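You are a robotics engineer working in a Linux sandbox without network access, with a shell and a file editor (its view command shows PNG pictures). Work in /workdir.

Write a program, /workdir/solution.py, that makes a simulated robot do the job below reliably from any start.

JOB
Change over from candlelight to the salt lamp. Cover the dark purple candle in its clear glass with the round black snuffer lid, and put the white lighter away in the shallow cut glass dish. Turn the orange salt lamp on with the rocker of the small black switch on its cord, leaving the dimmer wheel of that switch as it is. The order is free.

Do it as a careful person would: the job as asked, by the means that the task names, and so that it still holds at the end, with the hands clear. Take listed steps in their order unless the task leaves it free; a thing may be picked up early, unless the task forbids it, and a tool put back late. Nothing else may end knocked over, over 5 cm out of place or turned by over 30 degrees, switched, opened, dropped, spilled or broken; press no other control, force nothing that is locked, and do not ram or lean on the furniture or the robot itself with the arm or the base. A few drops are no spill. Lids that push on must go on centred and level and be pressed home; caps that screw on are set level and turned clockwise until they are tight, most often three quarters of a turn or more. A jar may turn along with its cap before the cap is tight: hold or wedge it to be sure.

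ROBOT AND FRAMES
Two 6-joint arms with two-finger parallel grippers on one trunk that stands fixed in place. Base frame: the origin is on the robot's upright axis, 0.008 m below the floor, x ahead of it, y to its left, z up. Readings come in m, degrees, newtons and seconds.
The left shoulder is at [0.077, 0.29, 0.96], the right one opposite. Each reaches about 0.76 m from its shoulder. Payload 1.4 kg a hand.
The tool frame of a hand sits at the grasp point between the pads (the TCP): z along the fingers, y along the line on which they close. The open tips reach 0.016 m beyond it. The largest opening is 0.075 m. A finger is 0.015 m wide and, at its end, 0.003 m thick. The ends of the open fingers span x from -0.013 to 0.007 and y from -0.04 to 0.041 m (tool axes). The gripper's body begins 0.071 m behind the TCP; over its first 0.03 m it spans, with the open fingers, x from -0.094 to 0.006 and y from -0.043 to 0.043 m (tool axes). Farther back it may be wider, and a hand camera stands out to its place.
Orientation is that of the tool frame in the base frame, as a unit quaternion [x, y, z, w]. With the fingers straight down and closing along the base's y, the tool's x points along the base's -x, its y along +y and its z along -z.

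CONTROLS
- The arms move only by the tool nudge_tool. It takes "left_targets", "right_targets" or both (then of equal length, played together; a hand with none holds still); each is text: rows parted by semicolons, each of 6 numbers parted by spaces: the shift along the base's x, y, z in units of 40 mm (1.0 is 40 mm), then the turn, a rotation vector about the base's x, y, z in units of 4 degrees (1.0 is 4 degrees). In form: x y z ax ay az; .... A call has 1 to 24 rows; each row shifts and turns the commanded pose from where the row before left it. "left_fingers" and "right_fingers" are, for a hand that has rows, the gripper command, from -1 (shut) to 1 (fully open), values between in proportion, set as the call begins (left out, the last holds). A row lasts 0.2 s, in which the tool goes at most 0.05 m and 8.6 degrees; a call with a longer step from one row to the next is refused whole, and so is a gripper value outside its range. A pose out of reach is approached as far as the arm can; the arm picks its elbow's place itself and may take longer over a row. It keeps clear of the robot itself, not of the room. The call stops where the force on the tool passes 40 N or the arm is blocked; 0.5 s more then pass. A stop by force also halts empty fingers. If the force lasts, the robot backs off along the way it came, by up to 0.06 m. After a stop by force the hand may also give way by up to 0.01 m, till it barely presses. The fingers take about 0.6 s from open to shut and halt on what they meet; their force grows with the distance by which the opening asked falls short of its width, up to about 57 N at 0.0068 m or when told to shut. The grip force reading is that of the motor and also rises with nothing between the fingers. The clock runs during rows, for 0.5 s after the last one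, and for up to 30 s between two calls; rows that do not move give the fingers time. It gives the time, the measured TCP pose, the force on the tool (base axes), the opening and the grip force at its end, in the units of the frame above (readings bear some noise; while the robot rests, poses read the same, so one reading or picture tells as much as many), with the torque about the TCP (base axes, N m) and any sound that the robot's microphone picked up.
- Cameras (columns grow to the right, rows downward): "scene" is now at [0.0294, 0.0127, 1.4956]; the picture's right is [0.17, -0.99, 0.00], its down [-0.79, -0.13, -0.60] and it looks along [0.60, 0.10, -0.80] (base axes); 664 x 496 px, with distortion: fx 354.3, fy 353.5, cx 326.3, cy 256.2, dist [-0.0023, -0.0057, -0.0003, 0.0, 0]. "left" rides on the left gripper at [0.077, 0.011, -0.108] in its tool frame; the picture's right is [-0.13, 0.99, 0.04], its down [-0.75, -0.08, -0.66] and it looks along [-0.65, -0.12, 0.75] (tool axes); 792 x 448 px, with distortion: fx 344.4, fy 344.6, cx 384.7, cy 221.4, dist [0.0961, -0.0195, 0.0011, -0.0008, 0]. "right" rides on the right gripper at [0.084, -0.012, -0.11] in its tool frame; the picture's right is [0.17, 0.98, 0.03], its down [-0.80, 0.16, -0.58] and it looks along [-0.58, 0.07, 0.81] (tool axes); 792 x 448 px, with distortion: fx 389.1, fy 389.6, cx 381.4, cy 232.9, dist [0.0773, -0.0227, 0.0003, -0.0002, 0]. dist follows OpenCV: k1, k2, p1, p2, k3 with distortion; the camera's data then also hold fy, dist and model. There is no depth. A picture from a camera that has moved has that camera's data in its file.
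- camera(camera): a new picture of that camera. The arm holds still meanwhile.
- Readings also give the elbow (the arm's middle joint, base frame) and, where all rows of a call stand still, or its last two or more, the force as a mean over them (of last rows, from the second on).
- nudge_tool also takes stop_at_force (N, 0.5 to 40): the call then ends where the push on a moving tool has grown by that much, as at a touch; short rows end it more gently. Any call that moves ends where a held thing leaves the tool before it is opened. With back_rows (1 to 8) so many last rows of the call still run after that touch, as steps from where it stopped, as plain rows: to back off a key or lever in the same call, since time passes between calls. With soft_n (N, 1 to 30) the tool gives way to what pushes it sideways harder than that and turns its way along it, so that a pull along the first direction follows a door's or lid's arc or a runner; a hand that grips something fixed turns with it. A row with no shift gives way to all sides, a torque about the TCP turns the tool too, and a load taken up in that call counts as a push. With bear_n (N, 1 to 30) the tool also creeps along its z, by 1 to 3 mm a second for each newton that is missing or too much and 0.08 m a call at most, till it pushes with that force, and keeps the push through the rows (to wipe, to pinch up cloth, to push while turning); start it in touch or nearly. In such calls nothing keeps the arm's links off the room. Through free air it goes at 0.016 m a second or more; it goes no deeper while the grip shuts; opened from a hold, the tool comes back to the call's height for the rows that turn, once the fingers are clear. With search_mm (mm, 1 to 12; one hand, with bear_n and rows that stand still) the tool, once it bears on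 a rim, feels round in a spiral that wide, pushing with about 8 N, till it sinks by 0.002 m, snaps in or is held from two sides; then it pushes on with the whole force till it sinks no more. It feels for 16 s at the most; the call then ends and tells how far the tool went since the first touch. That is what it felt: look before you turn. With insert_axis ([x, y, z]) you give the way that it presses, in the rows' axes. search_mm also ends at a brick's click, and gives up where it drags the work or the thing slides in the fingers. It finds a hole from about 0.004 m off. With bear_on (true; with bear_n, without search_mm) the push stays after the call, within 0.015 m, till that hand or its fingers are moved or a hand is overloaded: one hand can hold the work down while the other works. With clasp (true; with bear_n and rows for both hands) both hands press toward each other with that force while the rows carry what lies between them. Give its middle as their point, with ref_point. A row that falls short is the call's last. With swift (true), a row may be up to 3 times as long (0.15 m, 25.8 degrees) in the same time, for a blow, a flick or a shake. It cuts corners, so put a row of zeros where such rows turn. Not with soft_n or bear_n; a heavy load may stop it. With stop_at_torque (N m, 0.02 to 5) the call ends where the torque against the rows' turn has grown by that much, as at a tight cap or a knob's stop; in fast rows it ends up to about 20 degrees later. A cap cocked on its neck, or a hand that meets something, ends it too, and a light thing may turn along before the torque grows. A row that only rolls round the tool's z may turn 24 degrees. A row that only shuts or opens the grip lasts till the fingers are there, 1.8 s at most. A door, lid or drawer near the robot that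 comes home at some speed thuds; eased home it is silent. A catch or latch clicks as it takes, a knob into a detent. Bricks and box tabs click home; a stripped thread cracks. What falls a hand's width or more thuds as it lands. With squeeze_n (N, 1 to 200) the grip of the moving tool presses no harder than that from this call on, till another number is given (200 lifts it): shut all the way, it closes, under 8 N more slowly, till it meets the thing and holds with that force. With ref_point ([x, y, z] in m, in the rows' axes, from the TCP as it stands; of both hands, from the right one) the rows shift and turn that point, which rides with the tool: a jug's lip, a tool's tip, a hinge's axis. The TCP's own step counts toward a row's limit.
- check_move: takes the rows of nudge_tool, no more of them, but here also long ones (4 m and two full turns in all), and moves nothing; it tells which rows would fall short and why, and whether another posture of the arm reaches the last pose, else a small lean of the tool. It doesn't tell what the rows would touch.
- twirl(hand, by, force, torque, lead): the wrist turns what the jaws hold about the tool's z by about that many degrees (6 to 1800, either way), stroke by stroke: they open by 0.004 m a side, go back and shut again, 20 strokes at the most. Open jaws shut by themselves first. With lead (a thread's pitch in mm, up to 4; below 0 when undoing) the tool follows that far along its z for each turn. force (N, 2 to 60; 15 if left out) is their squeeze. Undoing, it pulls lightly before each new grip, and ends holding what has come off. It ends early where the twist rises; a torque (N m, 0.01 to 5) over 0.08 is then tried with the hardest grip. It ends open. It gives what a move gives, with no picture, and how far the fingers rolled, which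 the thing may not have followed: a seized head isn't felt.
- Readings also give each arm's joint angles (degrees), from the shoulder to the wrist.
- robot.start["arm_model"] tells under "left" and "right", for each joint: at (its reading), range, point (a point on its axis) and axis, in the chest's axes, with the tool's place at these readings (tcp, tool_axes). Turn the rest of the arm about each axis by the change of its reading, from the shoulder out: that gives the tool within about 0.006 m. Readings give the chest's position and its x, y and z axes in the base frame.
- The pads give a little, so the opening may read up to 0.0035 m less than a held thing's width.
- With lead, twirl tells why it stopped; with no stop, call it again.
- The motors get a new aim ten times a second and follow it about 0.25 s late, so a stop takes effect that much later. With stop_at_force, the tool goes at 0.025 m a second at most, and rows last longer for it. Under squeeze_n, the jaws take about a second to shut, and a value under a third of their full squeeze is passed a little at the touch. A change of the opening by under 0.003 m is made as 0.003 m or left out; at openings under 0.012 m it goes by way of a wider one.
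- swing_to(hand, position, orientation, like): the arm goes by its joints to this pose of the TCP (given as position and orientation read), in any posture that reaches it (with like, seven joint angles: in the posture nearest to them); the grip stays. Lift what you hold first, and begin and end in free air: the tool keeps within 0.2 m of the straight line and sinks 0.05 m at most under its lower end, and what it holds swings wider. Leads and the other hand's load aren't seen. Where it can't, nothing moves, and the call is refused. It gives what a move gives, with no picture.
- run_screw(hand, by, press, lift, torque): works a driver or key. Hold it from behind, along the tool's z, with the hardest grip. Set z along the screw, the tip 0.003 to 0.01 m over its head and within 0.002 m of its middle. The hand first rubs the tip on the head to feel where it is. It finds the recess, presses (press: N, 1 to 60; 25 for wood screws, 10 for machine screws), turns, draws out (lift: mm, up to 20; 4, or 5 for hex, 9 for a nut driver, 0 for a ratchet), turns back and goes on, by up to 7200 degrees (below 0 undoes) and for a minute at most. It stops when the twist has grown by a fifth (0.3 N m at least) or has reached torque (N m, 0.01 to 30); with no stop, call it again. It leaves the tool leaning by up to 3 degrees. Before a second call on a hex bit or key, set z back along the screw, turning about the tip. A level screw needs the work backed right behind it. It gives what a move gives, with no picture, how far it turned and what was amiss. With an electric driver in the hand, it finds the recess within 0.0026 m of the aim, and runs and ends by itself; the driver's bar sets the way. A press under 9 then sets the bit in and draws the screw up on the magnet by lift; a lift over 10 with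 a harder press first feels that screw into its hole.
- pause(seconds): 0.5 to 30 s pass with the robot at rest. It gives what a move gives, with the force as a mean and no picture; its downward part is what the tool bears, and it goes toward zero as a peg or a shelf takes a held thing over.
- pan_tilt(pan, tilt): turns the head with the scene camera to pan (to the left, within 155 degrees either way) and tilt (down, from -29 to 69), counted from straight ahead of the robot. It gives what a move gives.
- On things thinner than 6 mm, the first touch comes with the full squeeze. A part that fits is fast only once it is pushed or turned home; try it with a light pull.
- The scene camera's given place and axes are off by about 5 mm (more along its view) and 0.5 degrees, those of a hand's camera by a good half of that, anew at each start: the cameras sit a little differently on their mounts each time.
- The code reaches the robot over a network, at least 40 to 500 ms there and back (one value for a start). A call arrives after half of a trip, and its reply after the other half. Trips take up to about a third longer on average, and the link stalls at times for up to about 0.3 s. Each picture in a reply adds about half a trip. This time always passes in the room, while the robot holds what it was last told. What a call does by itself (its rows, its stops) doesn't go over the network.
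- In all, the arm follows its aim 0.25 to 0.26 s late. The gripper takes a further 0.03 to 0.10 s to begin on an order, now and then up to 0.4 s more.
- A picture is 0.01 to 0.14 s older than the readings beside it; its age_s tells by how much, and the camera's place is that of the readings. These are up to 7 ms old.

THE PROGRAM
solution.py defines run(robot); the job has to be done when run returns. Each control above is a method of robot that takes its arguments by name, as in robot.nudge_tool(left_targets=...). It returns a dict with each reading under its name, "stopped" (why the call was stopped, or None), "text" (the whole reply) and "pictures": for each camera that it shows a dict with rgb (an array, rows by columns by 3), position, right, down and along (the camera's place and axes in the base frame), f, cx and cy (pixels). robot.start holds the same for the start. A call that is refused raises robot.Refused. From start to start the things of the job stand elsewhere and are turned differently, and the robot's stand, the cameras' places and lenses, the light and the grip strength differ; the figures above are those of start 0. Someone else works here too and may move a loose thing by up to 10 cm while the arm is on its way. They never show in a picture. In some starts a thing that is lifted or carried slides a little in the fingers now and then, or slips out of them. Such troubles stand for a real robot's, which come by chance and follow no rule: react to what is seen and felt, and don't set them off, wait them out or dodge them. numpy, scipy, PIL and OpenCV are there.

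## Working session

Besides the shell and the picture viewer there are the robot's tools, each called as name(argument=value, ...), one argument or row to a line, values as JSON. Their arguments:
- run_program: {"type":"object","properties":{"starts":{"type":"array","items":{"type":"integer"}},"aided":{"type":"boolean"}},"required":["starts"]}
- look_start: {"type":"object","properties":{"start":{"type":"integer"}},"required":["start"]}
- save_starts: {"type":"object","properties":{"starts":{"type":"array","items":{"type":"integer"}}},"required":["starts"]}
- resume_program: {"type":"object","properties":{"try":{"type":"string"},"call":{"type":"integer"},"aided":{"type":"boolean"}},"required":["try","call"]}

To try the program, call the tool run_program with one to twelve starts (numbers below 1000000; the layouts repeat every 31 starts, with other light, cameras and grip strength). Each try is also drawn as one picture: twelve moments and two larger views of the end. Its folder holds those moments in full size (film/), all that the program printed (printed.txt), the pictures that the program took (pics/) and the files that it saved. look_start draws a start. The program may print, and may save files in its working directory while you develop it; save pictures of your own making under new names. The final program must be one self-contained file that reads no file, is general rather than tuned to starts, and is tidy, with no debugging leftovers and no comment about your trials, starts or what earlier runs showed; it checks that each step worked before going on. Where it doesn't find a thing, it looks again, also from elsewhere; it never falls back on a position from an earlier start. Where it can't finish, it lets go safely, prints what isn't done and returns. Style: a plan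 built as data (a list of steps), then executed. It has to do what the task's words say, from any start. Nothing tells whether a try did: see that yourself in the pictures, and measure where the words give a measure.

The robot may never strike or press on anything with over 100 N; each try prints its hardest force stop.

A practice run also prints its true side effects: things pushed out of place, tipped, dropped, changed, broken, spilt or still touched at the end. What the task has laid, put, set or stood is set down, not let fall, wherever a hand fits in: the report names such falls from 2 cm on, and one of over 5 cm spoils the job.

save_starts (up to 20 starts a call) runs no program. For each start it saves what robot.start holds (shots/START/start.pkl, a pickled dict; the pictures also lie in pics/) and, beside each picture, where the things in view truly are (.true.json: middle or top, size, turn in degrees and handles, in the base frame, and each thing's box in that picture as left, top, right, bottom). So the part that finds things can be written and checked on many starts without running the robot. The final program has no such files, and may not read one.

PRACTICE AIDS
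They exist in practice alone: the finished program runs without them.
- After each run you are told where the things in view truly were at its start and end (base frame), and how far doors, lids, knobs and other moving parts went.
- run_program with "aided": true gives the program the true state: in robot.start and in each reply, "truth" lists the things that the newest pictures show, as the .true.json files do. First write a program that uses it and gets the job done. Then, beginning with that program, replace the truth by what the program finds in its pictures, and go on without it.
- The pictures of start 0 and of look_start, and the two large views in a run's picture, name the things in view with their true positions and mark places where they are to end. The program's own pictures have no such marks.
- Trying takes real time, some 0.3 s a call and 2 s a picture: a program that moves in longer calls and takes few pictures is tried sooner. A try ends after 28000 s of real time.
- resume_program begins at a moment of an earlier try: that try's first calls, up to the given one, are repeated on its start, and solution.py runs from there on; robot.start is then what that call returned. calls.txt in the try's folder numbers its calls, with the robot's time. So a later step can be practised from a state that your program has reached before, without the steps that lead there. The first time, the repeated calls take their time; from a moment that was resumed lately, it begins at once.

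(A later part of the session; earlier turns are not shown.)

View /workdir/c330.png

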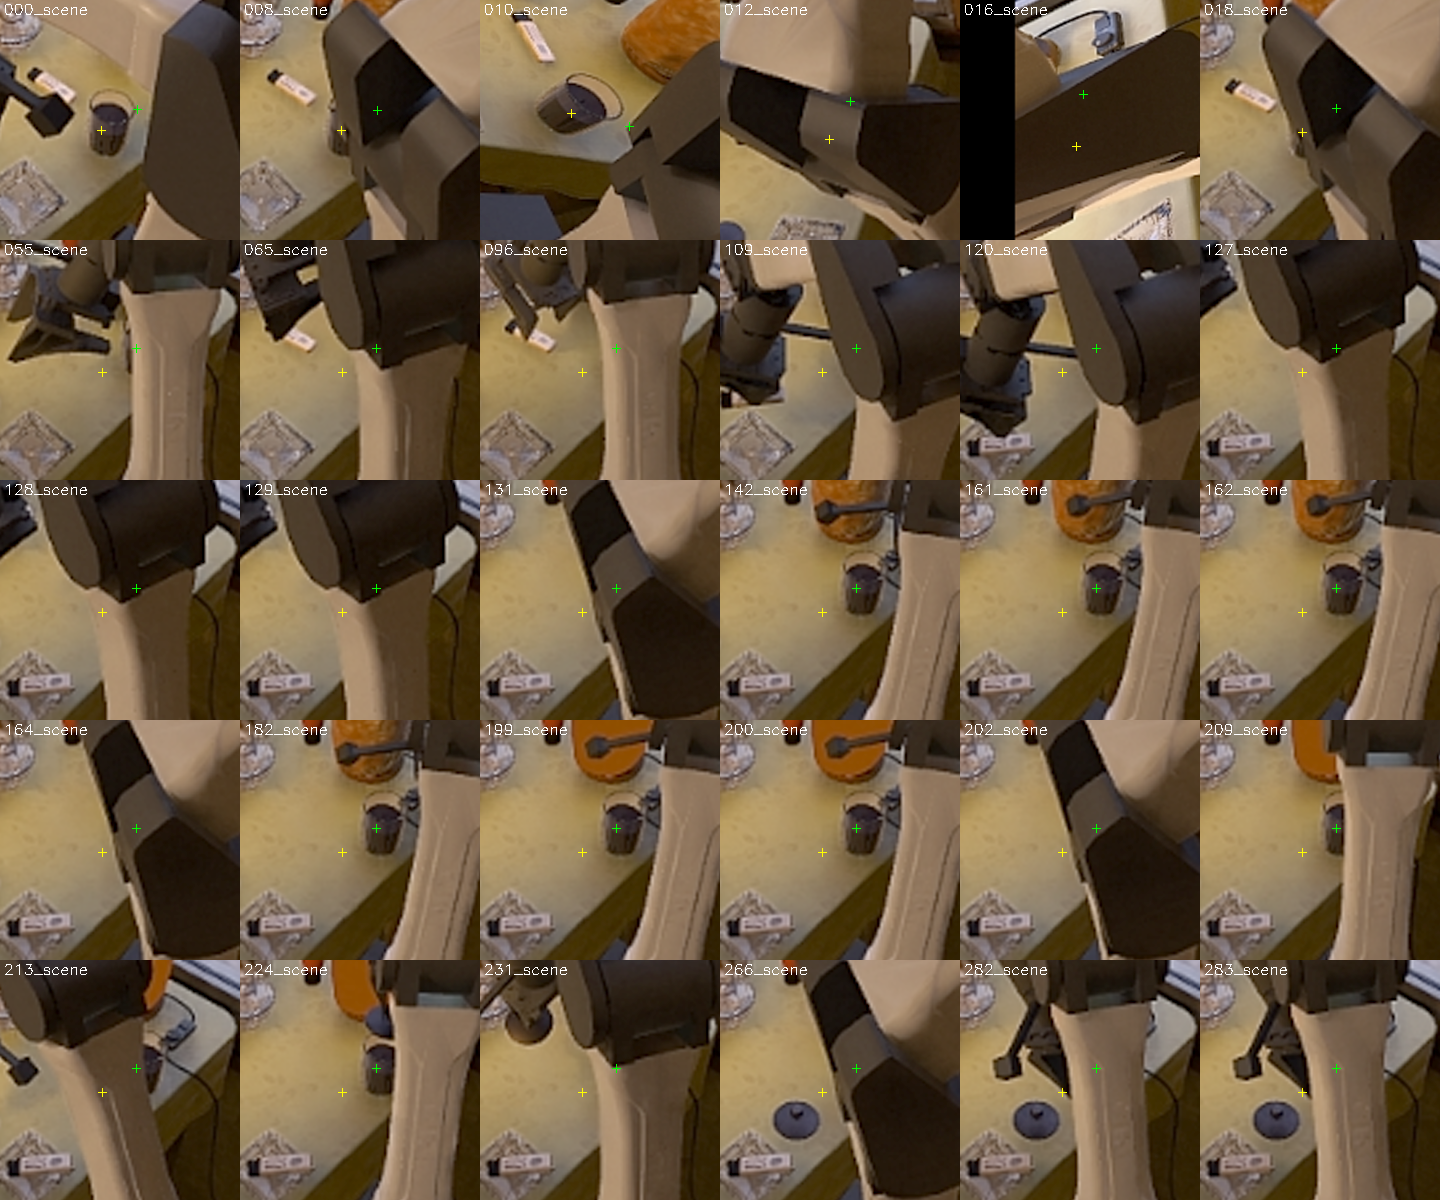

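View /workdir/c330b.png

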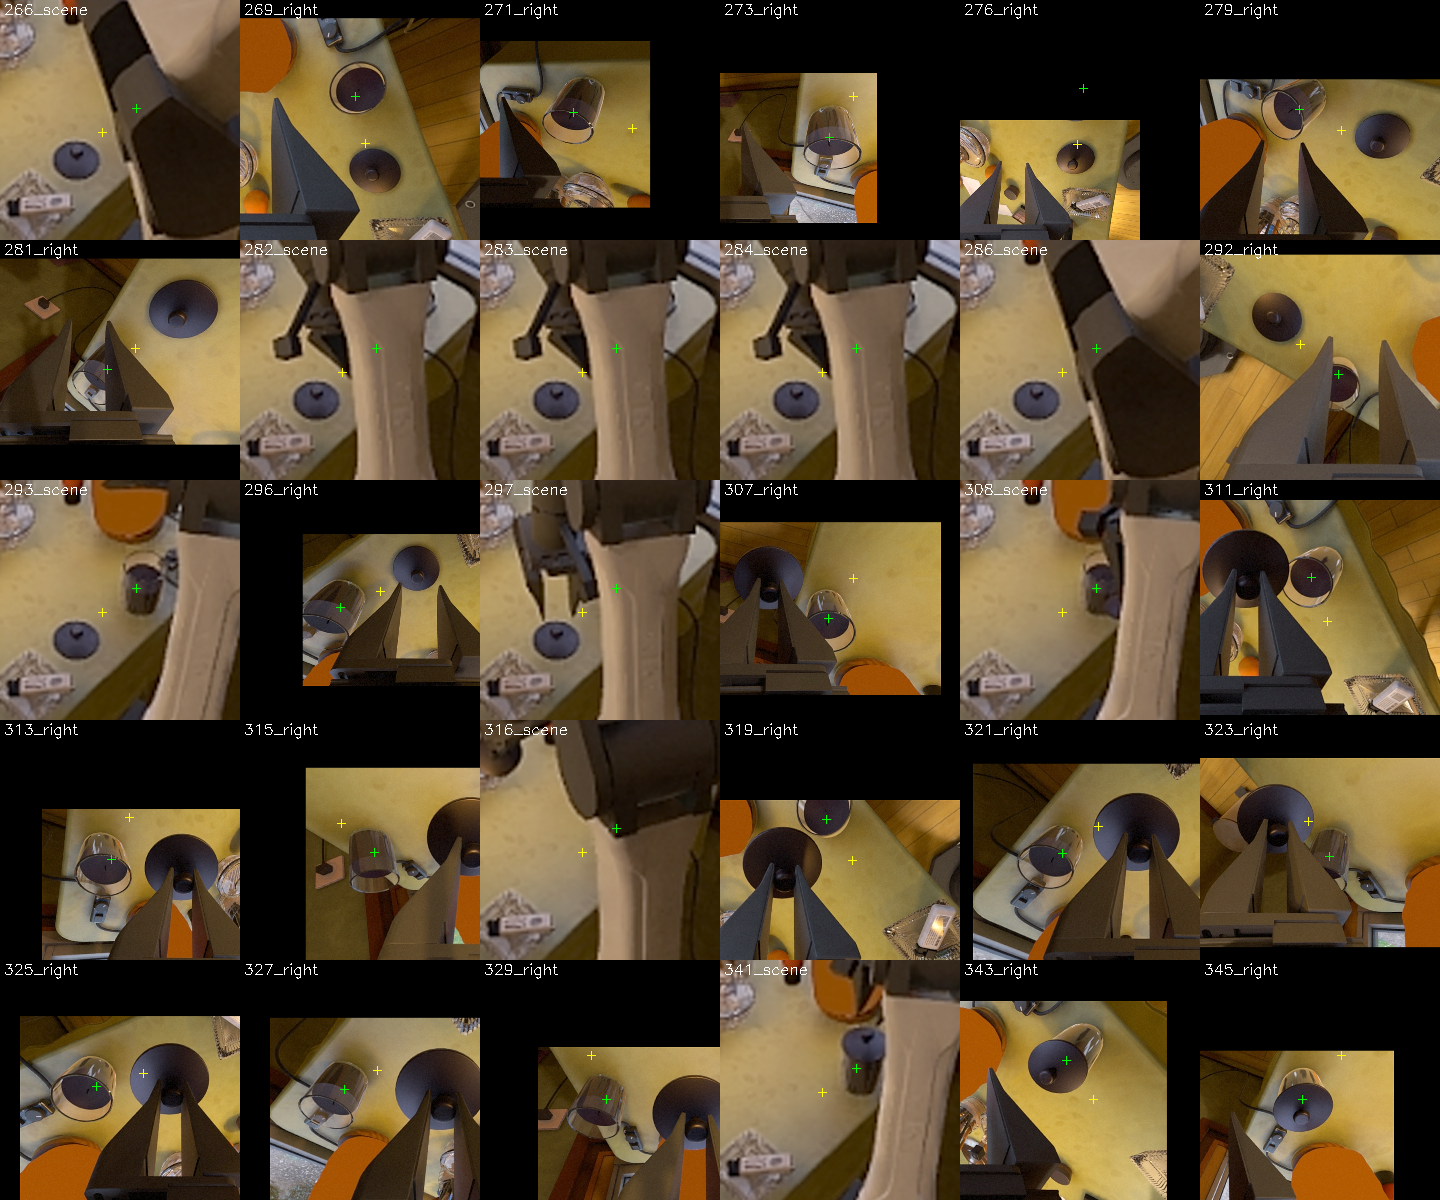

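```bash
cd /workdir && cp solution.py final_v1.py && rm -rf bak7 && cp -r src bak7 && cat dev/logger.py dev/resume.py dev/run.py && ls src && cat runs/055_start327/calls.txt | awk '{printf "%s:%s:%s  ", $1,$2,substr($4,1,1)}'
```

```text
import pickle as _pk,time as _tm
class Spy:
    def __init__(s,robot):
        s._r=robot; s.Refused=robot.Refused; s.start=robot.start; s.log=[s._cp('start',{},robot.start)]
    def _cp(s,n,kw,r):
        r=dict(r); r['call']=n; r['args']=kw
        r['pictures']={k:dict(v) for k,v in (r.get('pictures') or {}).items()} if n=='start' else {}
        return r
    def __getattr__(s,n):
        def f(**kw):
            r=getattr(s._r,n)(**kw); s.log.append(s._cp(n,kw,r)); return r
        return f
    def truth(s):
        T={}
        for r in s.log: T.update({t['name']:t for t in r.get('truth') or []})
        return T
VIEWS=[];SPY=[]
_vi=View.__init__
def _vinit(s,camera,picture,*a,**k):
    _vi(s,camera,picture,*a,**k); s.ncall=len(SPY[0].log)-1 if SPY else 0; VIEWS.append(s)
    for v in VIEWS[:-20]:
        if SC and len(SC[0].things)>4 and v not in SC[0].calibration.views and v.light is not None and len(VIEWS)>45+VIEWS.index(v): v.channels={}; v.light=None; v.free=v.free>.5
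    for v in VIEWS[22:-4]: v.channels.clear()
View.__init__=_vinit
def _vd(v):
    d=dict(v.__dict__); d['channels']={}; d['light']=None; d['free']=np.packbits(v.free>.5); d['rgb']=cv2.imencode('.png',v.rgb)[1]; return d
def dump(sc,**extra):
    cal=sc.calibration
    _pk.dump(dict(log=SPY[0].log,views=[_vd(v) for v in VIEWS],fix=cal.fix,table=cal.table,survey=[VIEWS.index(v) for v in cal.views if v in VIEWS],
       place={a.side:a.camera.place for a in sc.arms},workers=[a.side for a in sc.workers],
       things={n:(t.pose,t.foot[2]) for n,t in (sc.room.things if sc.room else {}).items()},**extra),open('log.pkl','wb'))
NOTES=[]
def note(*a):
    NOTES.append((len(SPY[0].log)-1,len(VIEWS)-1)+a)
def _wrap(owner,name,fmt):
    f=getattr(owner,name) if owner else globals()[name]
    def g(*a,**k):
        t=_tm.process_time(); r=f(*a,**k)
        x=fmt(r,*a,**k)
        if x is not None: note(name,x,round(_tm.process_time()-t,1))
        return r
    if owner: setattr(owner,name,g)
    else: globals()[name]=g
def _mv(m,*a,**k):
    if m.cost>=NEVER: return 'NONE'
    return dict(side=m.arm.side[0],cost=round(float(m.cost),1),tilt=int(np.degrees(np.arccos(-m.axes[2,2]))),q=m.arm.solve(m.position,m.axes).round(),end=None if m.end is None or len(m.end)==2 else m.end[2].round(3))
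_wrap(None,'plan_taking',lambda m,c,room,t:_mv(m) if room is SC[0].room and t is room.things.get(t.name) else None)
_wrap(None,'plan_push',lambda m,c,room,t:_mv(m) if room is SC[0].room else None)
for _n in('plan_press','plan_parking','plan_making_way','plan_righting','plan_nearing'): _wrap(None,_n,_mv)
_wrap(None,'plan_setting',lambda m,arm,room,hold:_mv(m) if hold is arm.hold else None)
_wrap(Scene,'find',lambda r,s,n,v,*a:(n,None if r is None else np.r_[r.foot.round(4),round(r.yaw,1),round(r.slope,3)],len(v),None if r is None else round(float(rate(LIGHTER_ON_EDGE if r.tipped else KINDS[n]._replace(slope=r.slope),s.unhidden(n,v),r.pose[None],r.foot[2])[0]),2)))
_wrap(Scene,'sight_offset',lambda r,s,n,v:(n,None if r is None else (r*1000).round(1)))
_wrap(Scene,'lamp_glows',lambda r,s:bool(r))
_wrap(Arm,'follow',lambda r,s,*a,**k:(s.side,s.goal[0].round(4),((s.pose()[0]-s.goal[0])*1000).round(1),s.lead.round(1))+((s.carried().point([0,0,.013 if s.hold.name=='lid' else .006]).round(4),) if s.hold else ()))
_wrap(Arm,'fingers',lambda r,s,o,**k:(round(o,3),float(r)) if o==0 and r>.002 else None)
def _sb(s,*a): note('SETBACK',a); Exception.__init__(s,*a)
Setback.__init__=_sb
def restore(robot,run,n):
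    """Scene as it stood after call n of an earlier try."""
    d=_pk.load(open('/workdir/runs/'+run+'/log.pkl','rb')); L=d['log'][:n+1]
    spy=Spy(robot); SPY.append(spy); now=spy.log[0]; spy.log=list(L); spy.start=L[0]
    sc=Scene(spy); sc.calibration.fix=d['fix']; sc.calibration.table=d['table']
    for e in d['views']:
        if e['ncall']>n: break
        v=View.__new__(View); v.__dict__.update(e); v.rgb=cv2.imdecode(v.rgb,1)
        v.free=np.unpackbits(v.free)[:v.shape[0]*v.shape[1]].reshape(v.shape).astype(np.float32)
        v.light=blur(v.rgb@np.float32([0.4,0.45,0.15]),0.6); VIEWS.append(v)
    sc.calibration.views=[VIEWS[i] for i in d['survey']]
    sc.workers=[a for a in sc.arms if a.side in d['workers']]
    for r in L[1:]:
        sc.link.state.update({k:x for k,x in r.items() if k!='pictures'})
        for a in sc.arms:
            t=r['args'].get(a.side+'_targets')
            if t:
                for w in t.split(';'):
                    row=np.array(w.split(),float); a.aim=(a.aim[0]+row[:3]*.04,spin(row[3:]*4)@a.aim[1])
                a.grip=(r['args'][a.side+'_fingers']+1)/2*FULL_OPENING
                if r['stopped']: a.aim=a.read_pose()
    for a in sc.arms: a.camera.place=d['place'][a.side]; a.goal=a.pose()
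    for x in d.get('notes',[]):
        if x[0]<=n:
            NOTES.append(x)
            if x[2]=='find' and x[3][1] is not None: sc.things[x[3][0]]=Thing(x[3][0],x[3][1][[0,1,3]],x[3][1][2])
    for k in KINDS:
        if not NOTES or k not in sc.things: sc.things[k]=sc.find(k,sc.calibration.views,sc.things['lamp'].foot if k=='switch' else np.r_[d['things']['lid'][0][:2],sc.table],.18 if k=='switch' else .35)
    sc.room=Room(sc.things,sc.table,sc.calibration.views)
    return sc
_run=run
_si=Scene.__init__; SC=[]
def _sinit(s,r): _si(s,r); SC.append(s)
Scene.__init__=_sinit
def run(robot):
    import traceback
    SPY.append(Spy(robot))
    try: _run(SPY[0])
    except Exception: traceback.print_exc()
    finally: dump(SC[0],notes=NOTES,rss=__import__('resource').getrusage(0).ru_maxrss//1024,cpu=_tm.process_time())
a_core.py
b_views.py
c_things.py
d_space.py
e_motion.py
f_eyes.py
g_plans.py
h_job.py
1:2.8:n  2:6.8:n  3:9.9:n  4:13.8:n  5:15.1:p  6:15.2:c  7:16.9:p  8:17.1:c  9:21.6:n  10:21.8:c  11:24.3:n  12:24.5:c  13:28.7:n  14:28.9:c  15:31.0:n  16:31.2:c  17:33.9:n  18:34.1:c  19:36.7:n  20:36.9:c  21:39.2:n  22:39.4:c  23:45.4:n  24:47.9:n  25:53.5:n  26:56.4:n  27:56.6:c  28:59.2:n  29:59.5:c  30:62.7:n  31:62.9:c  32:64.8:n  33:65.0:c  34:67.9:n  35:68.1:c  36:71.0:n  37:71.2:c  38:73.5:n  39:73.7:c  40:99.8:n  41:102.3:n  42:102.5:c  43:107.7:n  44:107.8:c  45:111.2:n  46:111.3:c  47:117.3:n  48:122.5:n  49:122.7:c  50:126.4:n  51:126.6:c  52:130.9:n  53:131.1:c  54:161.4:c  55:179.4:n  56:179.6:c  57:179.9:c  58:181.6:n  59:182.7:n  60:184.0:n  61:185.3:n  62:186.7:n  63:187.8:n  64:189.7:n  65:191.0:n  66:192.1:n  67:193.4:n  68:194.7:n  69:195.8:n  70:196.9:n  71:198.1:n  72:199.2:n  73:200.3:n  74:201.2:n  75:202.3:n  76:203.4:n  77:204.5:n  78:206.0:n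  79:206.2:c  80:210.7:n  81:210.9:c  82:216.6:n  83:216.8:c  84:220.3:n  85:220.5:c  86:220.9:c  87:226.9:n  88:230.4:n  89:230.6:c  90:236.3:n  91:237.8:n  92:238.0:c  93:241.1:n  94:241.2:c  95:247.2:n  96:249.3:n  97:249.5:c  98:253.0:n  99:253.2:c  100:257.5:n  101:257.7:c  102:272.2:n  103:276.6:n  104:276.9:c  105:277.2:c  106:278.7:n  107:279.8:n  108:281.1:n  109:282.4:n  110:283.5:n  111:284.6:n  112:286.5:n  113:287.6:n  114:288.7:n  115:290.0:n  116:291.4:n  117:292.4:n  118:293.7:n  119:294.8:n  120:296.0:n  121:297.1:n  122:298.2:n  123:299.5:n  124:300.4:n  125:301.6:n  126:302.6:n  127:303.8:n  128:305.3:n  129:305.5:c  130:310.6:n  131:310.9:c  132:316.2:n  133:316.4:c  134:320.5:n  135:320.7:c  136:323.4:n  137:328.4:n  138:328.6:c  139:328.9:c  140:334.4:n  141:334.6:c  142:338.1:n  143:338.3:c  144:343.8:n  145:344.0:c  146:350.0:n  147:351.7:n  148:352.9:n  149:354.2:n  150:355.3:n  151:356.4:n  152:357.5:n  153:358.6:n  154:360.3:n  155:362.2:n  156:365.2:n  157:365.4:c  158:365.7:c  159:367.0:n  160:368.2:n  161:369.3:n  162:370.6:n  163:371.8:n  164:372.9:n  165:374.0:n  166:375.5:n  167:376.4:n  168:378.3:n  169:378.5:c  170:381.4:n  171:381.6:c  172:385.3:n  173:385.4:c  174:389.9:n  175:390.2:c  176:391.1:c  177:393.5:n  178:398.0:n  179:398.2:c  180:398.5:c  181:400.2:n  182:401.3:n  183:402.6:n  184:403.9:n  185:405.2:n  186:406.4:n  187:407.9:n  188:409.4:n  189:410.5:n  190:411.6:n  191:412.7:n  192:414.0:n  193:415.1:n  194:416.1:n  195:417.2:n  196:418.7:n  197:420.6:n  198:421.9:n  199:423.1:n  200:424.4:n  201:425.5:n  202:426.6:n  203:427.7:n  204:429.1:n  205:430.2:n  206:431.3:n  207:432.4:n  208:433.5:n  209:434.6:n  210:436.1:n  211:437.6:n  212:438.7:n  213:439.8:n  214:440.9:n  215:442.4:n  216:443.6:n  217:445.1:n  218:445.3:c  219:450.2:n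  220:450.4:c  221:454.3:n  222:454.5:c  223:458.6:n  224:458.8:c  225:459.1:c  226:459.4:c  227:465.3:n  228:469.2:n  229:469.4:c  230:470.9:n  231:476.7:n  232:478.4:n  233:478.6:c  234:478.9:c  235:480.6:n  236:481.8:n  237:482.9:n  238:484.2:n  239:485.5:n  240:486.6:n  241:487.7:n  242:489.2:n  243:490.7:n  244:492.2:n  245:493.8:n  246:495.3:n  247:496.8:n  248:498.2:n  249:499.9:n  250:500.1:c  251:500.5:c  252:500.8:c  253:506.6:n  254:508.3:n  255:511.3:n  256:516.4:n  257:516.6:c  258:516.9:c  259:521.8:n  260:522.0:c  261:527.7:n  262:527.9:c  263:531.4:n  264:531.6:c  265:537.9:n  266:540.4:n  267:541.5:n  268:542.8:n  269:544.1:n  270:545.2:n  271:546.4:n  272:547.5:n  273:549.2:n  274:551.5:n  275:551.7:c  276:552.0:c  277:553.4:n  278:554.5:n  279:555.6:n  280:557.0:n  281:558.1:n  282:559.2:n  283:560.3:n  284:561.8:n  285:562.7:n  286:564.5:n  287:564.7:c  288:568.8:n  289:569.0:c  290:574.7:n  291:575.6:n  292:575.8:c  293:578.9:n  294:579.1:c  295:584.9:n  296:588.4:n  297:588.6:c  298:588.9:c  299:589.2:c  300:589.5:c  301:589.9:c  
```

```bash
cd /workdir && cat src/a_*.py src/b_*.py
```

```text
from copy import copy
from functools import partial
from itertools import combinations
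from typing import Callable, NamedTuple

import cv2
import numpy as np
from scipy import ndimage
from scipy.sparse.csgraph import dijkstra
from scipy.spatial.transform import Rotation, Slerp

# ---------------------------------------------------------------------------
# Arm geometry. Joints: base yaw, shoulder, elbow, wrist pitch, wrist yaw, roll.
# ---------------------------------------------------------------------------

SIDES = ("left", "right")
ARM_BASE = {"left": np.array([0.06, 0.3, 0.9602]), "right": np.array([0.06, -0.3, 0.9602])}
UPPER_ARM, FOREARM, FOREARM_BEND = 0.264, np.hypot(0.245, 0.06), np.arctan2(0.06, 0.245)
JOINT_LOW = np.array([-140, -80, 23, -86, -80, -115])
JOINT_HIGH = np.array([140, 115, 165, 86, 80, 115])
FOLDED, STRETCHED = np.array([0.0, -12, 60, 82, 0, 0]), np.array([0.0, 80, 23, 30, 0, 0])
# Degrees by which each joint's motor, and the link behind it, give way to a newton metre.
MOTOR_GIVE = np.degrees(1 / np.array([80, 80, 80, 10, 10, 10]))
LINK_GIVE = np.array([0, 0.045, 0.045, 0.2, 0.2, 0.2])
FULL_OPENING, TIP = 0.075, 0.016
UP = np.array([0.0, 0.0, 1.0])
FINGERS_DOWN = np.diag([-1.0, 1, -1])

# The parts of a camera's corrections ("fix"): those of its arm, and those of its mount.
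OFFSETS, BASE_SHIFT, BASE_TURN = slice(0, 6), slice(6, 9), slice(9, 12)
MOUNT_SHIFT, MOUNT_TURN = slice(12, 15), slice(15, 18)


def turn(axis, degrees):
    """Rotation matrices about base axis 0, 1 or 2."""
    angle = np.radians(np.asarray(degrees, float))
    i, j = (axis + 1) % 3, (axis + 2) % 3
    R = np.zeros(angle.shape + (3, 3))
    R[..., axis, axis] = 1
    R[..., i, i] = R[..., j, j] = np.cos(angle)
    R[..., j, i], R[..., i, j] = np.sin(angle), -np.sin(angle)
    return R


def heading(degrees):
    return turn(2, degrees)[..., 0]


def bearing(v):
    return np.degrees(np.arctan2(v[..., 1], v[..., 0]))


def wrap(degrees, period=360):
    return (degrees + period / 2) % period - period / 2


def norm(v):
    return np.linalg.norm(v, axis=-1)


def unit(v):
    return v / (norm(v)[..., None] + 1e-12)


def rotate(R, v):
    return (R @ np.asarray(v, float)[..., None])[..., 0]


def rotvec(R):
    return Rotation.from_matrix(R).as_rotvec(degrees=True)


def spin(vector):
    matrices = Rotation.from_rotvec(np.reshape(vector, (-1, 3)), degrees=True).as_matrix()
    return matrices.reshape(np.shape(vector) + (3,))


def mesh(*axes):
    return [a.ravel() for a in np.meshgrid(*axes, indexing="ij")]


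def portions(items, size):
    return [items[first:first + size] for first in range(0, len(items), size)]


def links(side, q):
    """Elbow, wrist, wrist yaw joint, TCP and tool axes at joint angles q."""
    R = turn(2, q[..., 0])
    shoulder = ARM_BASE[side] + R @ [0.02, 0, 0]
    R = R @ turn(1, q[..., 1])
    elbow = shoulder + R @ [0, 0, UPPER_ARM]
    R = R @ turn(1, q[..., 2] - 90)
    wrist = elbow + R @ [0.245, 0, 0.06]
    R = R @ turn(1, q[..., 3])
    knuckle = wrist + R @ [0.074, 0, 0.04]
    centre = wrist + R @ [0.074, 0, 0]
    R = R @ turn(2, q[..., 4]) @ turn(1, 90) @ turn(2, q[..., 5])
    return elbow, wrist, knuckle, centre + R @ [0.044, 0, 0.1663], R


def forward(side, q):
    return links(side, q)[3:]


def inverse(side, p, R):
    """Joint angles for tool poses; a pose out of reach gets a straight elbow."""
    centre = p - R @ [0.044, 0, 0.1663] - ARM_BASE[side]
    yaw = bearing(centre)
    local = turn(2, -yaw) @ R
    x, z = local[..., 0], local[..., 2]
    pitch = np.arctan2(-z[..., 2], z[..., 0])
    out = norm(centre[..., :2]) - 0.02 - 0.074 * np.cos(pitch)
    up = centre[..., 2] + 0.074 * np.sin(pitch)
    cosine = (out ** 2 + up ** 2 - UPPER_ARM ** 2 - FOREARM ** 2) / (2 * UPPER_ARM * FOREARM)
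    bend = np.arccos(np.clip(cosine, -1, 1))
    rise = np.arctan2(up, out) + np.arctan2(FOREARM * np.sin(bend),
                                            UPPER_ARM + FOREARM * np.cos(bend))
    elbow = bend + FOREARM_BEND
    under = np.stack([-np.sin(pitch), 0 * pitch, -np.cos(pitch)], -1)
    roll = np.arctan2((np.cross(under, x) * z).sum(-1), (under * x).sum(-1))
    return np.degrees(np.stack([np.radians(yaw), np.pi / 2 - rise, elbow, pitch + rise - elbow,
                                np.arcsin(np.clip(z[..., 1], -1, 1)), roll], -1))


def sag(q):
    """How far the links bend under their weight, as joint angles."""
    slopes = np.radians(np.cumsum(q[..., 1:4], -1) - [90, 104, 90])
    torques = np.cumsum((np.cos(slopes) * [8.1, 4.7, 1.4])[..., ::-1], -1)[..., ::-1]
    return torques @ np.eye(3, 6, 1) * LINK_GIVE


def true_joints(side, q, fix):
    """The joint angles at which an arm stands when it reads q.

    The readings also err as if the arm's base stood askew; that fades as the elbow comes straight."""
    p, R = forward(side, q)
    tilt = spin(0.01 * fix[..., BASE_TURN])
    moved = ARM_BASE[side] + rotate(tilt, p - ARM_BASE[side]) + 0.01 * fix[..., BASE_SHIFT]
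    change = 100 * wrap(inverse(side, moved, tilt @ R) - inverse(side, p, R))
    change /= np.maximum(abs(change).max(-1, keepdims=True) / 8.7, 1)
    return q + fix[..., OFFSETS] + sag(q) + change


# ---------------------------------------------------------------------------
# Pictures, and the calibration of arms and cameras from them.
# ---------------------------------------------------------------------------

# Outline of a finger as its hand's camera sees it (tool axes, y from the pad).
FINGER_EDGE = np.array([[-0.043, 0, -0.04], [-0.0124, 0, 0.0092], [0.0012, 0, 0.016],
                        [0.0055, 0, 0.016], [0.0055, 0.0032, 0.016],
                        [0.004, 0.0086, -0.0082], [0.004, 0.0239, -0.045]])
FINGER_ROOT = np.array([[0.005, 0.028, -0.052], [0.005, 0.028, -0.095], [-0.06, 0, -0.07]])
CARRIAGE = np.array([[0.006, y, z] for y, z in
                     [(-0.065, -0.06), (0.065, -0.06), (0.065, -0.1), (-0.065, -0.1)]])

HAND_SPREAD = np.r_[1.5, 1, 1, 3.5, 2, 3, [0.02] * 3, 0.3, 1.5, 1.5, 0.002, 0.002, 0.004, [0.3] * 3]
SCENE_SPREAD = np.r_[[0] * 12, 0.003, 0.003, 0.006, [0.5] * 3]
PLAY_SPREAD = np.array([0.15, 0.05, 0.05, 0.1, 0.1, 0.1])
NUDGE = 1e-3
# Straight ahead of its base, with the fingers down, an arm reads its fingertips' place best.
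WELL_READ = np.array([[x, 0, z] for x in (0.2, 0.42) for z in (-0.15, 0)])


def blur(image, sigma):
    return cv2.GaussianBlur(image.astype(np.float32), (0, 0), sigma)


def disc(radius):
    size = 2 * int(round(radius)) + 1
    return cv2.getStructuringElement(cv2.MORPH_ELLIPSE, (size, size))


def sample(image, pixels):
    """Bilinear values of an image at any array of pixel places; zero outside."""
    flat = pixels.reshape(-1, 2).astype(np.float32)
    table = np.resize(flat, (len(flat) // 512 + 1, 512, 2))
    values = cv2.remap(image, table, None, cv2.INTER_LINEAR)
    return values.reshape((-1,) + image.shape[2:])[:len(flat)].reshape(
        pixels.shape[:-1] + image.shape[2:])


class Lens:
    def __init__(self, picture):
        self.focal = np.array([picture["f"], picture.get("fy", picture["f"])])
        self.middle = np.array([picture["cx"], picture["cy"]])
        self.dist = picture.get("dist", np.zeros(5))
        self.shape = picture["rgb"].shape[:2]

    def pixels(self, local):
        depth = np.maximum(local[..., 2], 1e-3)
        x, y = local[..., 0] / depth, local[..., 1] / depth
        k1, k2, p1, p2, _ = self.dist
        r2 = np.minimum(x * x + y * y, 2.5)
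        xy = np.clip(x * y, -1, 1)
        gain = 1 + r2 * (k1 + k2 * r2)
        u = x * gain + 2 * p1 * xy + p2 * (r2 + 2 * np.minimum(x * x, 2.5))
        v = y * gain + 2 * p2 * xy + p1 * (r2 + 2 * np.minimum(y * y, 2.5))
        return np.clip(np.stack([u, v], -1) * self.focal + self.middle, -5000, 5000)


class HandCamera(Lens):
    def __init__(self, start, side):
        picture = start["pictures"][side]
        super().__init__(picture)
        tool = Rotation.from_quat(start[side + "_orientation"]).as_matrix()
        self.place = (np.array(picture["position"]) - start[side + "_position"]) @ tool
        self.axes = tool.T @ np.array([picture[k] for k in ("right", "down", "along")]).T

    def unmasked(self, opening, load=()):
        """The part of the picture that neither the gripper nor its load hides."""
        finger = np.r_[FINGER_EDGE, FINGER_ROOT] + [0, opening / 2, 0]
        outlines = [self.pixels((part - self.place) @ self.axes).astype(np.int32)
                    for part in (finger, finger * [1, -1, 1], CARRIAGE)]
        if len(load):
            outlines.append(cv2.convexHull(
                self.pixels((load - self.place) @ self.axes).astype(np.int32)))
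        mask = np.ones(self.shape, np.uint8)
        for outline in outlines:
            cv2.fillPoly(mask, [outline], 0)
        return cv2.erode(mask, disc(6)).astype(np.float32)

    def align(self, views):
        """Corrects the camera's place by where the open fingers show; returns the shift."""
        mean = blur(np.mean([v.rgb.max(2) / v.rgb.mean() for v in views], 0), 1.2)
        points, normals = [], []
        for sign in (1, -1):
            edge = (FINGER_EDGE + [0, FULL_OPENING / 2, 0]) * [1, sign, 1]
            edge = (edge - self.place) @ self.axes
            for a, b, count in zip(edge, edge[1:], (10, 4, 1, 4, 8, 10)):
                along = unit(self.pixels(b) - self.pixels(a))
                points += [a + (b - a) * (k + 0.5) / count for k in range(count)]
                normals += [sign * 1.5 * np.array([along[1], -along[0]])] * count
        shift = np.zeros(3)
        for span, count in ((0.013, 27), (0.0015, 13)):
            shifts = shift + np.stack(mesh(*[np.linspace(-span, span, count)] * 3), -1)
            at = self.pixels(np.array(points) - shifts[:, None])
            shift = shifts[(sample(mean, at + normals) - sample(mean, at - normals)).sum(1).argmax()]
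        self.place = self.place + self.axes @ shift
        return shift


class View(Lens):
    """One picture with the best estimate of where it was taken from."""

    def __init__(self, camera, picture, joints=None, slack=0):
        super().__init__(picture)
        self.camera, self.joints, self.slack = camera, joints, slack
        self.rgb = np.asarray(picture["rgb"])
        self.given = (np.array(picture["position"]),
                      np.array([picture[k] for k in ("right", "down", "along")]).T)
        self.position, self.axes = self.given
        self.play, self.channels = np.zeros(6), {}
        self.free = np.ones(self.shape, np.float32)
        self.light = blur(self.rgb @ np.float32([0.4, 0.45, 0.15]), 0.6)

    def pose(self, fix, play):
        """The camera's place and axes under one or many corrections."""
        position, axes = self.given
        position, axes = position + fix[..., MOUNT_SHIFT] @ axes.T, axes @ spin(fix[..., MOUNT_TURN])
        if self.joints is None:
            return position, axes
        read_p, read_R = forward(self.camera, self.joints)
        p, R = forward(self.camera, true_joints(self.camera, self.joints, fix) + self.slack + play)
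        return p + rotate(R @ read_R.T, position - read_p), R @ read_R.T @ axes

    def project(self, points):
        return self.pixels((points - self.position) @ self.axes)

    def sees(self, points):
        return sample(self.free, self.project(points)) > 0.99

    def outline(self, points):
        return cv2.convexHull(self.project(points).astype(np.int32))

    def past(self, screens):
        """The same view without what these sets of corner points hide."""
        view = copy(self)
        view.free = self.free.copy()
        for corners in screens:
            if ((corners - self.position) @ self.axes)[:, 2].min() > 0.01:
                cv2.fillConvexPoly(view.free, self.outline(corners), 0)
        return view


class Grid:
    """A square raster lying level; rows run along y and columns along x."""

    def __init__(self, centre, half, cell):
        self.cell, self.size = cell, 2 * int(half / cell) + 1
        self.corner = np.array(centre[:2]) - cell * (self.size // 2)
        steps = np.arange(self.size) * cell
        self.xy = (np.stack(np.meshgrid(steps, steps), -1) + self.corner).astype(np.float32)

    def at(self, z):
        return np.dstack([self.xy, np.full(self.xy.shape[:2], z, np.float32)])

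    def index(self, points):
        return (points[..., :2] - self.corner) / self.cell

    def point(self, index, z):
        xy = self.corner + np.asarray(index) * self.cell
        return np.concatenate([xy, np.full(xy.shape[:-1] + (1,), z)], -1)


def texture_from_above(view, grid, z, scale):
    """The picture laid onto the table, reduced to its local contrast, and where it counts."""
    points = grid.at(z)
    at = view.project(points)
    valid = (sample(view.free, at) > 0.99) & (unit(points - view.position)[..., 2] < -0.45)
    light = np.log(sample(view.light, at) + 10) * valid
    fine = blur(light, 1) / (blur(valid, 1) + 1e-6)
    coarse = blur(light, scale) / (blur(valid, scale) + 1e-6)
    return np.tanh((fine - coarse) / 0.15) * valid, valid


def peak_offset(before, top, after):
    return 0.5 * (before - after) / min(before - 2 * top + after, -1e-6)


def match_views(views, pairs, grid, z, patch, search):
    """Places on the table that two views share: (view, view, ray in the first, in the second)."""
    size, flats, usable, corners = 2 * patch + 1, {}, {}, {}
    for i in {i for pair in pairs for i in pair}:
        flat, valid = texture_from_above(views[i], grid, z, patch / 2.5)
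        usable[i] = cv2.boxFilter(valid.astype(np.float32), -1, (size, size),
                                  borderType=cv2.BORDER_CONSTANT) > 0.9
        found = cv2.goodFeaturesToTrack(flat, 400, 0.003, patch, blockSize=patch,
                                        mask=usable[i].astype(np.uint8))
        corners[i] = [] if found is None else found[:, 0].astype(int)
        flats[i] = np.pad(flat, patch + search)
    matches = []
    for i, j in pairs:
        for x, y in corners[i]:
            if not usable[j][y, x]:
                continue
            template = flats[i][y + search:y + search + size, x + search:x + search + size]
            window = flats[j][y:y + 2 * search + size, x:x + 2 * search + size]
            fit = cv2.matchTemplate(window, template, cv2.TM_CCOEFF_NORMED)
            _, best, _, (u, v) = cv2.minMaxLoc(fit)
            if best > 0.65 and 0 < u < 2 * search and 0 < v < 2 * search:
                there = (x + u - search + peak_offset(*fit[v, u - 1:u + 2]),
                         y + v - search + peak_offset(*fit[v - 1:v + 2, u]))
                matches.append((i, j, *[(grid.point(at, z) - w.position) @ w.axes
                                        for w, at in ((views[i], (x, y)), (views[j], there))]))
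    return matches


class Calibration:
    """Finds the table's height and the errors of arms and cameras that make the pictures agree."""

    def __init__(self, table):
        self.table = table
        self.fix = {camera: np.zeros(len(HAND_SPREAD)) for camera in SIDES + ("scene",)}
        self.tips, self.views, self.matches, self.ties = {}, [], [], []

    def place(self, view):
        view.position, view.axes = view.pose(self.fix[view.camera], view.play)

    def pin_fingers(self, side, camera, views):
        """Notes where the point between the fingertips lies in the camera's axes."""
        given = ([0, 0, TIP] - camera.place) @ camera.axes
        self.fix[side][MOUNT_SHIFT] = shift = camera.align(views)
        self.tips[side] = given, given - shift

    def add(self, views, centre, half, stages):
        """Takes in new views; a stage is (cell, patch, search, tolerance)."""
        first, kept = len(self.views), self.matches
        self.views += views
        for view in views:
            self.place(view)
        pairs = [(j, i) for j in range(first, len(self.views)) for i in range(j)]
        for cell, patch, search, tolerance in stages:
            grid = Grid(centre, half, cell)
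            self.matches = kept + match_views(self.views, pairs, grid, self.table, patch, search)
            if len(self.matches) > len(kept):
                self.adjust(tolerance)

    def tie(self, landmarks):
        """Takes in places that surely lie on the table, each as {view's number: ray toward it}."""
        self.ties = [(i, j, rays[i], rays[j]) for rays in landmarks for i, j in combinations(rays, 2)]
        self.adjust(SURVEY_STAGES[-1][-1])

    def expectations(self, side, fix):
        """How far an arm's corrections are from what is known of its fingertips, in spreads."""
        given, seen = self.tips[side]
        miss = rotate(spin(-fix[:, MOUNT_TURN]), given - fix[:, MOUNT_SHIFT]) - seen
        places = ARM_BASE[side] + WELL_READ
        truly = forward(side, true_joints(side, inverse(side, places, FINGERS_DOWN), fix[:, None]))[0]
        return np.c_[miss / [0.0001, 0.0001, 0.0003], (truly - places).reshape(len(fix), -1) / 0.002]

    def adjust(self, tolerance):
        """Robust Gauss-Newton steps; the unknowns are counted in their expected spreads."""
        views, cameras = self.views, list(self.fix)
        level = len(cameras) * len(HAND_SPREAD)
        fixes = dict(zip(cameras, np.arange(level).reshape(len(cameras), -1)))
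        one, two, ray_one, ray_two = map(np.array, zip(*self.matches, *self.ties))
        spread = np.r_[HAND_SPREAD, HAND_SPREAD, SCENE_SPREAD, 0.05, np.tile(PLAY_SPREAD, len(views))]
        now = np.concatenate([self.fix[c] for c in cameras] + [[0]] + [v.play for v in views])
        x = np.divide(now, spread, out=np.zeros(len(now)), where=spread > 0)
        owned = np.array([np.r_[fixes[v.camera], level + 1 + 6 * k + np.arange(6)]
                          for k, v in enumerate(views)])
        rough = np.array([v.camera == "scene" for v in views])
        noise = tolerance + 0.001 * (rough[one] | rough[two])
        # A match off the table's plane misses along the parallax, but still tells across it.
        trust = np.repeat([[0.01 if self.ties else 0.1, 0.1], [0.2, 0.2]],
                          [len(self.matches), len(self.ties)], 0)

        def nudged(columns):
            """The present values of some unknowns, then the same with each changed a little."""
            return (x[columns] + NUDGE * np.eye(len(columns) + 1, len(columns), -1)) * spread[columns]

        def pose_and_rates(view, columns):
            position, axes = view.pose(*np.hsplit(nudged(columns), [-6]))
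            turned = (axes[1:] @ np.linalg.inv(axes[0]))[:, [2, 0, 1], [1, 2, 0]]
            return position[0], axes[0], np.c_[position[1:] - position[0], turned].T / NUDGE

        def landing(index, rays, poses):
            """Where rays meet the table, their slopes, and the place's derivatives."""
            position, axes, rates = (np.array(part)[index] for part in zip(*poses))
            d = rotate(axes, rays)
            slope, drop = d[:, :2] / d[:, 2:], self.table + x[level] * spread[level] - position[:, 2:]
            onto = np.concatenate([np.broadcast_to(np.eye(2), (len(d), 2, 2)), -slope[..., None]], 2)
            lever = np.cross((d * drop / d[:, 2:])[:, None], onto)
            jacobian = np.zeros((len(d), 2, len(x)), np.float32)
            np.put_along_axis(jacobian, owned[index, None], np.concatenate([onto, lever], 2) @ rates, 2)
            jacobian[:, :, level] = slope * spread[level]
            return position[:, :2] + slope * drop, slope, jacobian

        for width in (6, 4, 3, 2, 1.5, 1, 1, 1):
            poses = [pose_and_rates(*entry) for entry in zip(views, owned)]
            a, b = landing(one, ray_one, poses), landing(two, ray_two, poses)
            along = unit(a[1] - b[1])
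            frame = np.stack([along, along[:, ::-1] * [1, -1]], 1) / noise[:, None, None]
            miss, jacobian = rotate(frame, a[0] - b[0]), frame.astype(np.float32) @ (a[2] - b[2])
            weight = trust / (1 + (np.c_[norm(miss), miss[:, 1]] / width) ** 2) ** 2
            jacobian = jacobian.reshape(-1, len(x))
            weighted = jacobian.T * weight.ravel()
            curvature, gradient = weighted @ jacobian + np.eye(len(x)), weighted @ miss.ravel() + x
            for side in self.tips:
                misses = self.expectations(side, nudged(fixes[side]))
                rates = (misses[1:] - misses[0]) / NUDGE
                curvature[np.ix_(fixes[side], fixes[side])] += rates @ rates.T
                gradient[fixes[side]] += rates @ misses[0]
            x = x - np.linalg.solve(curvature, gradient)
        values = x * spread
        self.table += values[level]
        self.fix = {camera: values[columns] for camera, columns in fixes.items()}
        for view, columns in zip(views, owned):
            view.play = values[columns[-6:]]
            self.place(view)


SURVEY_STAGES = [(0.003, 14, 28, 0.008), (0.003, 12, 14, 0.004), (0.002, 10, 10, 0.002),
                 (0.001, 12, 6, 0.0008)]
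```

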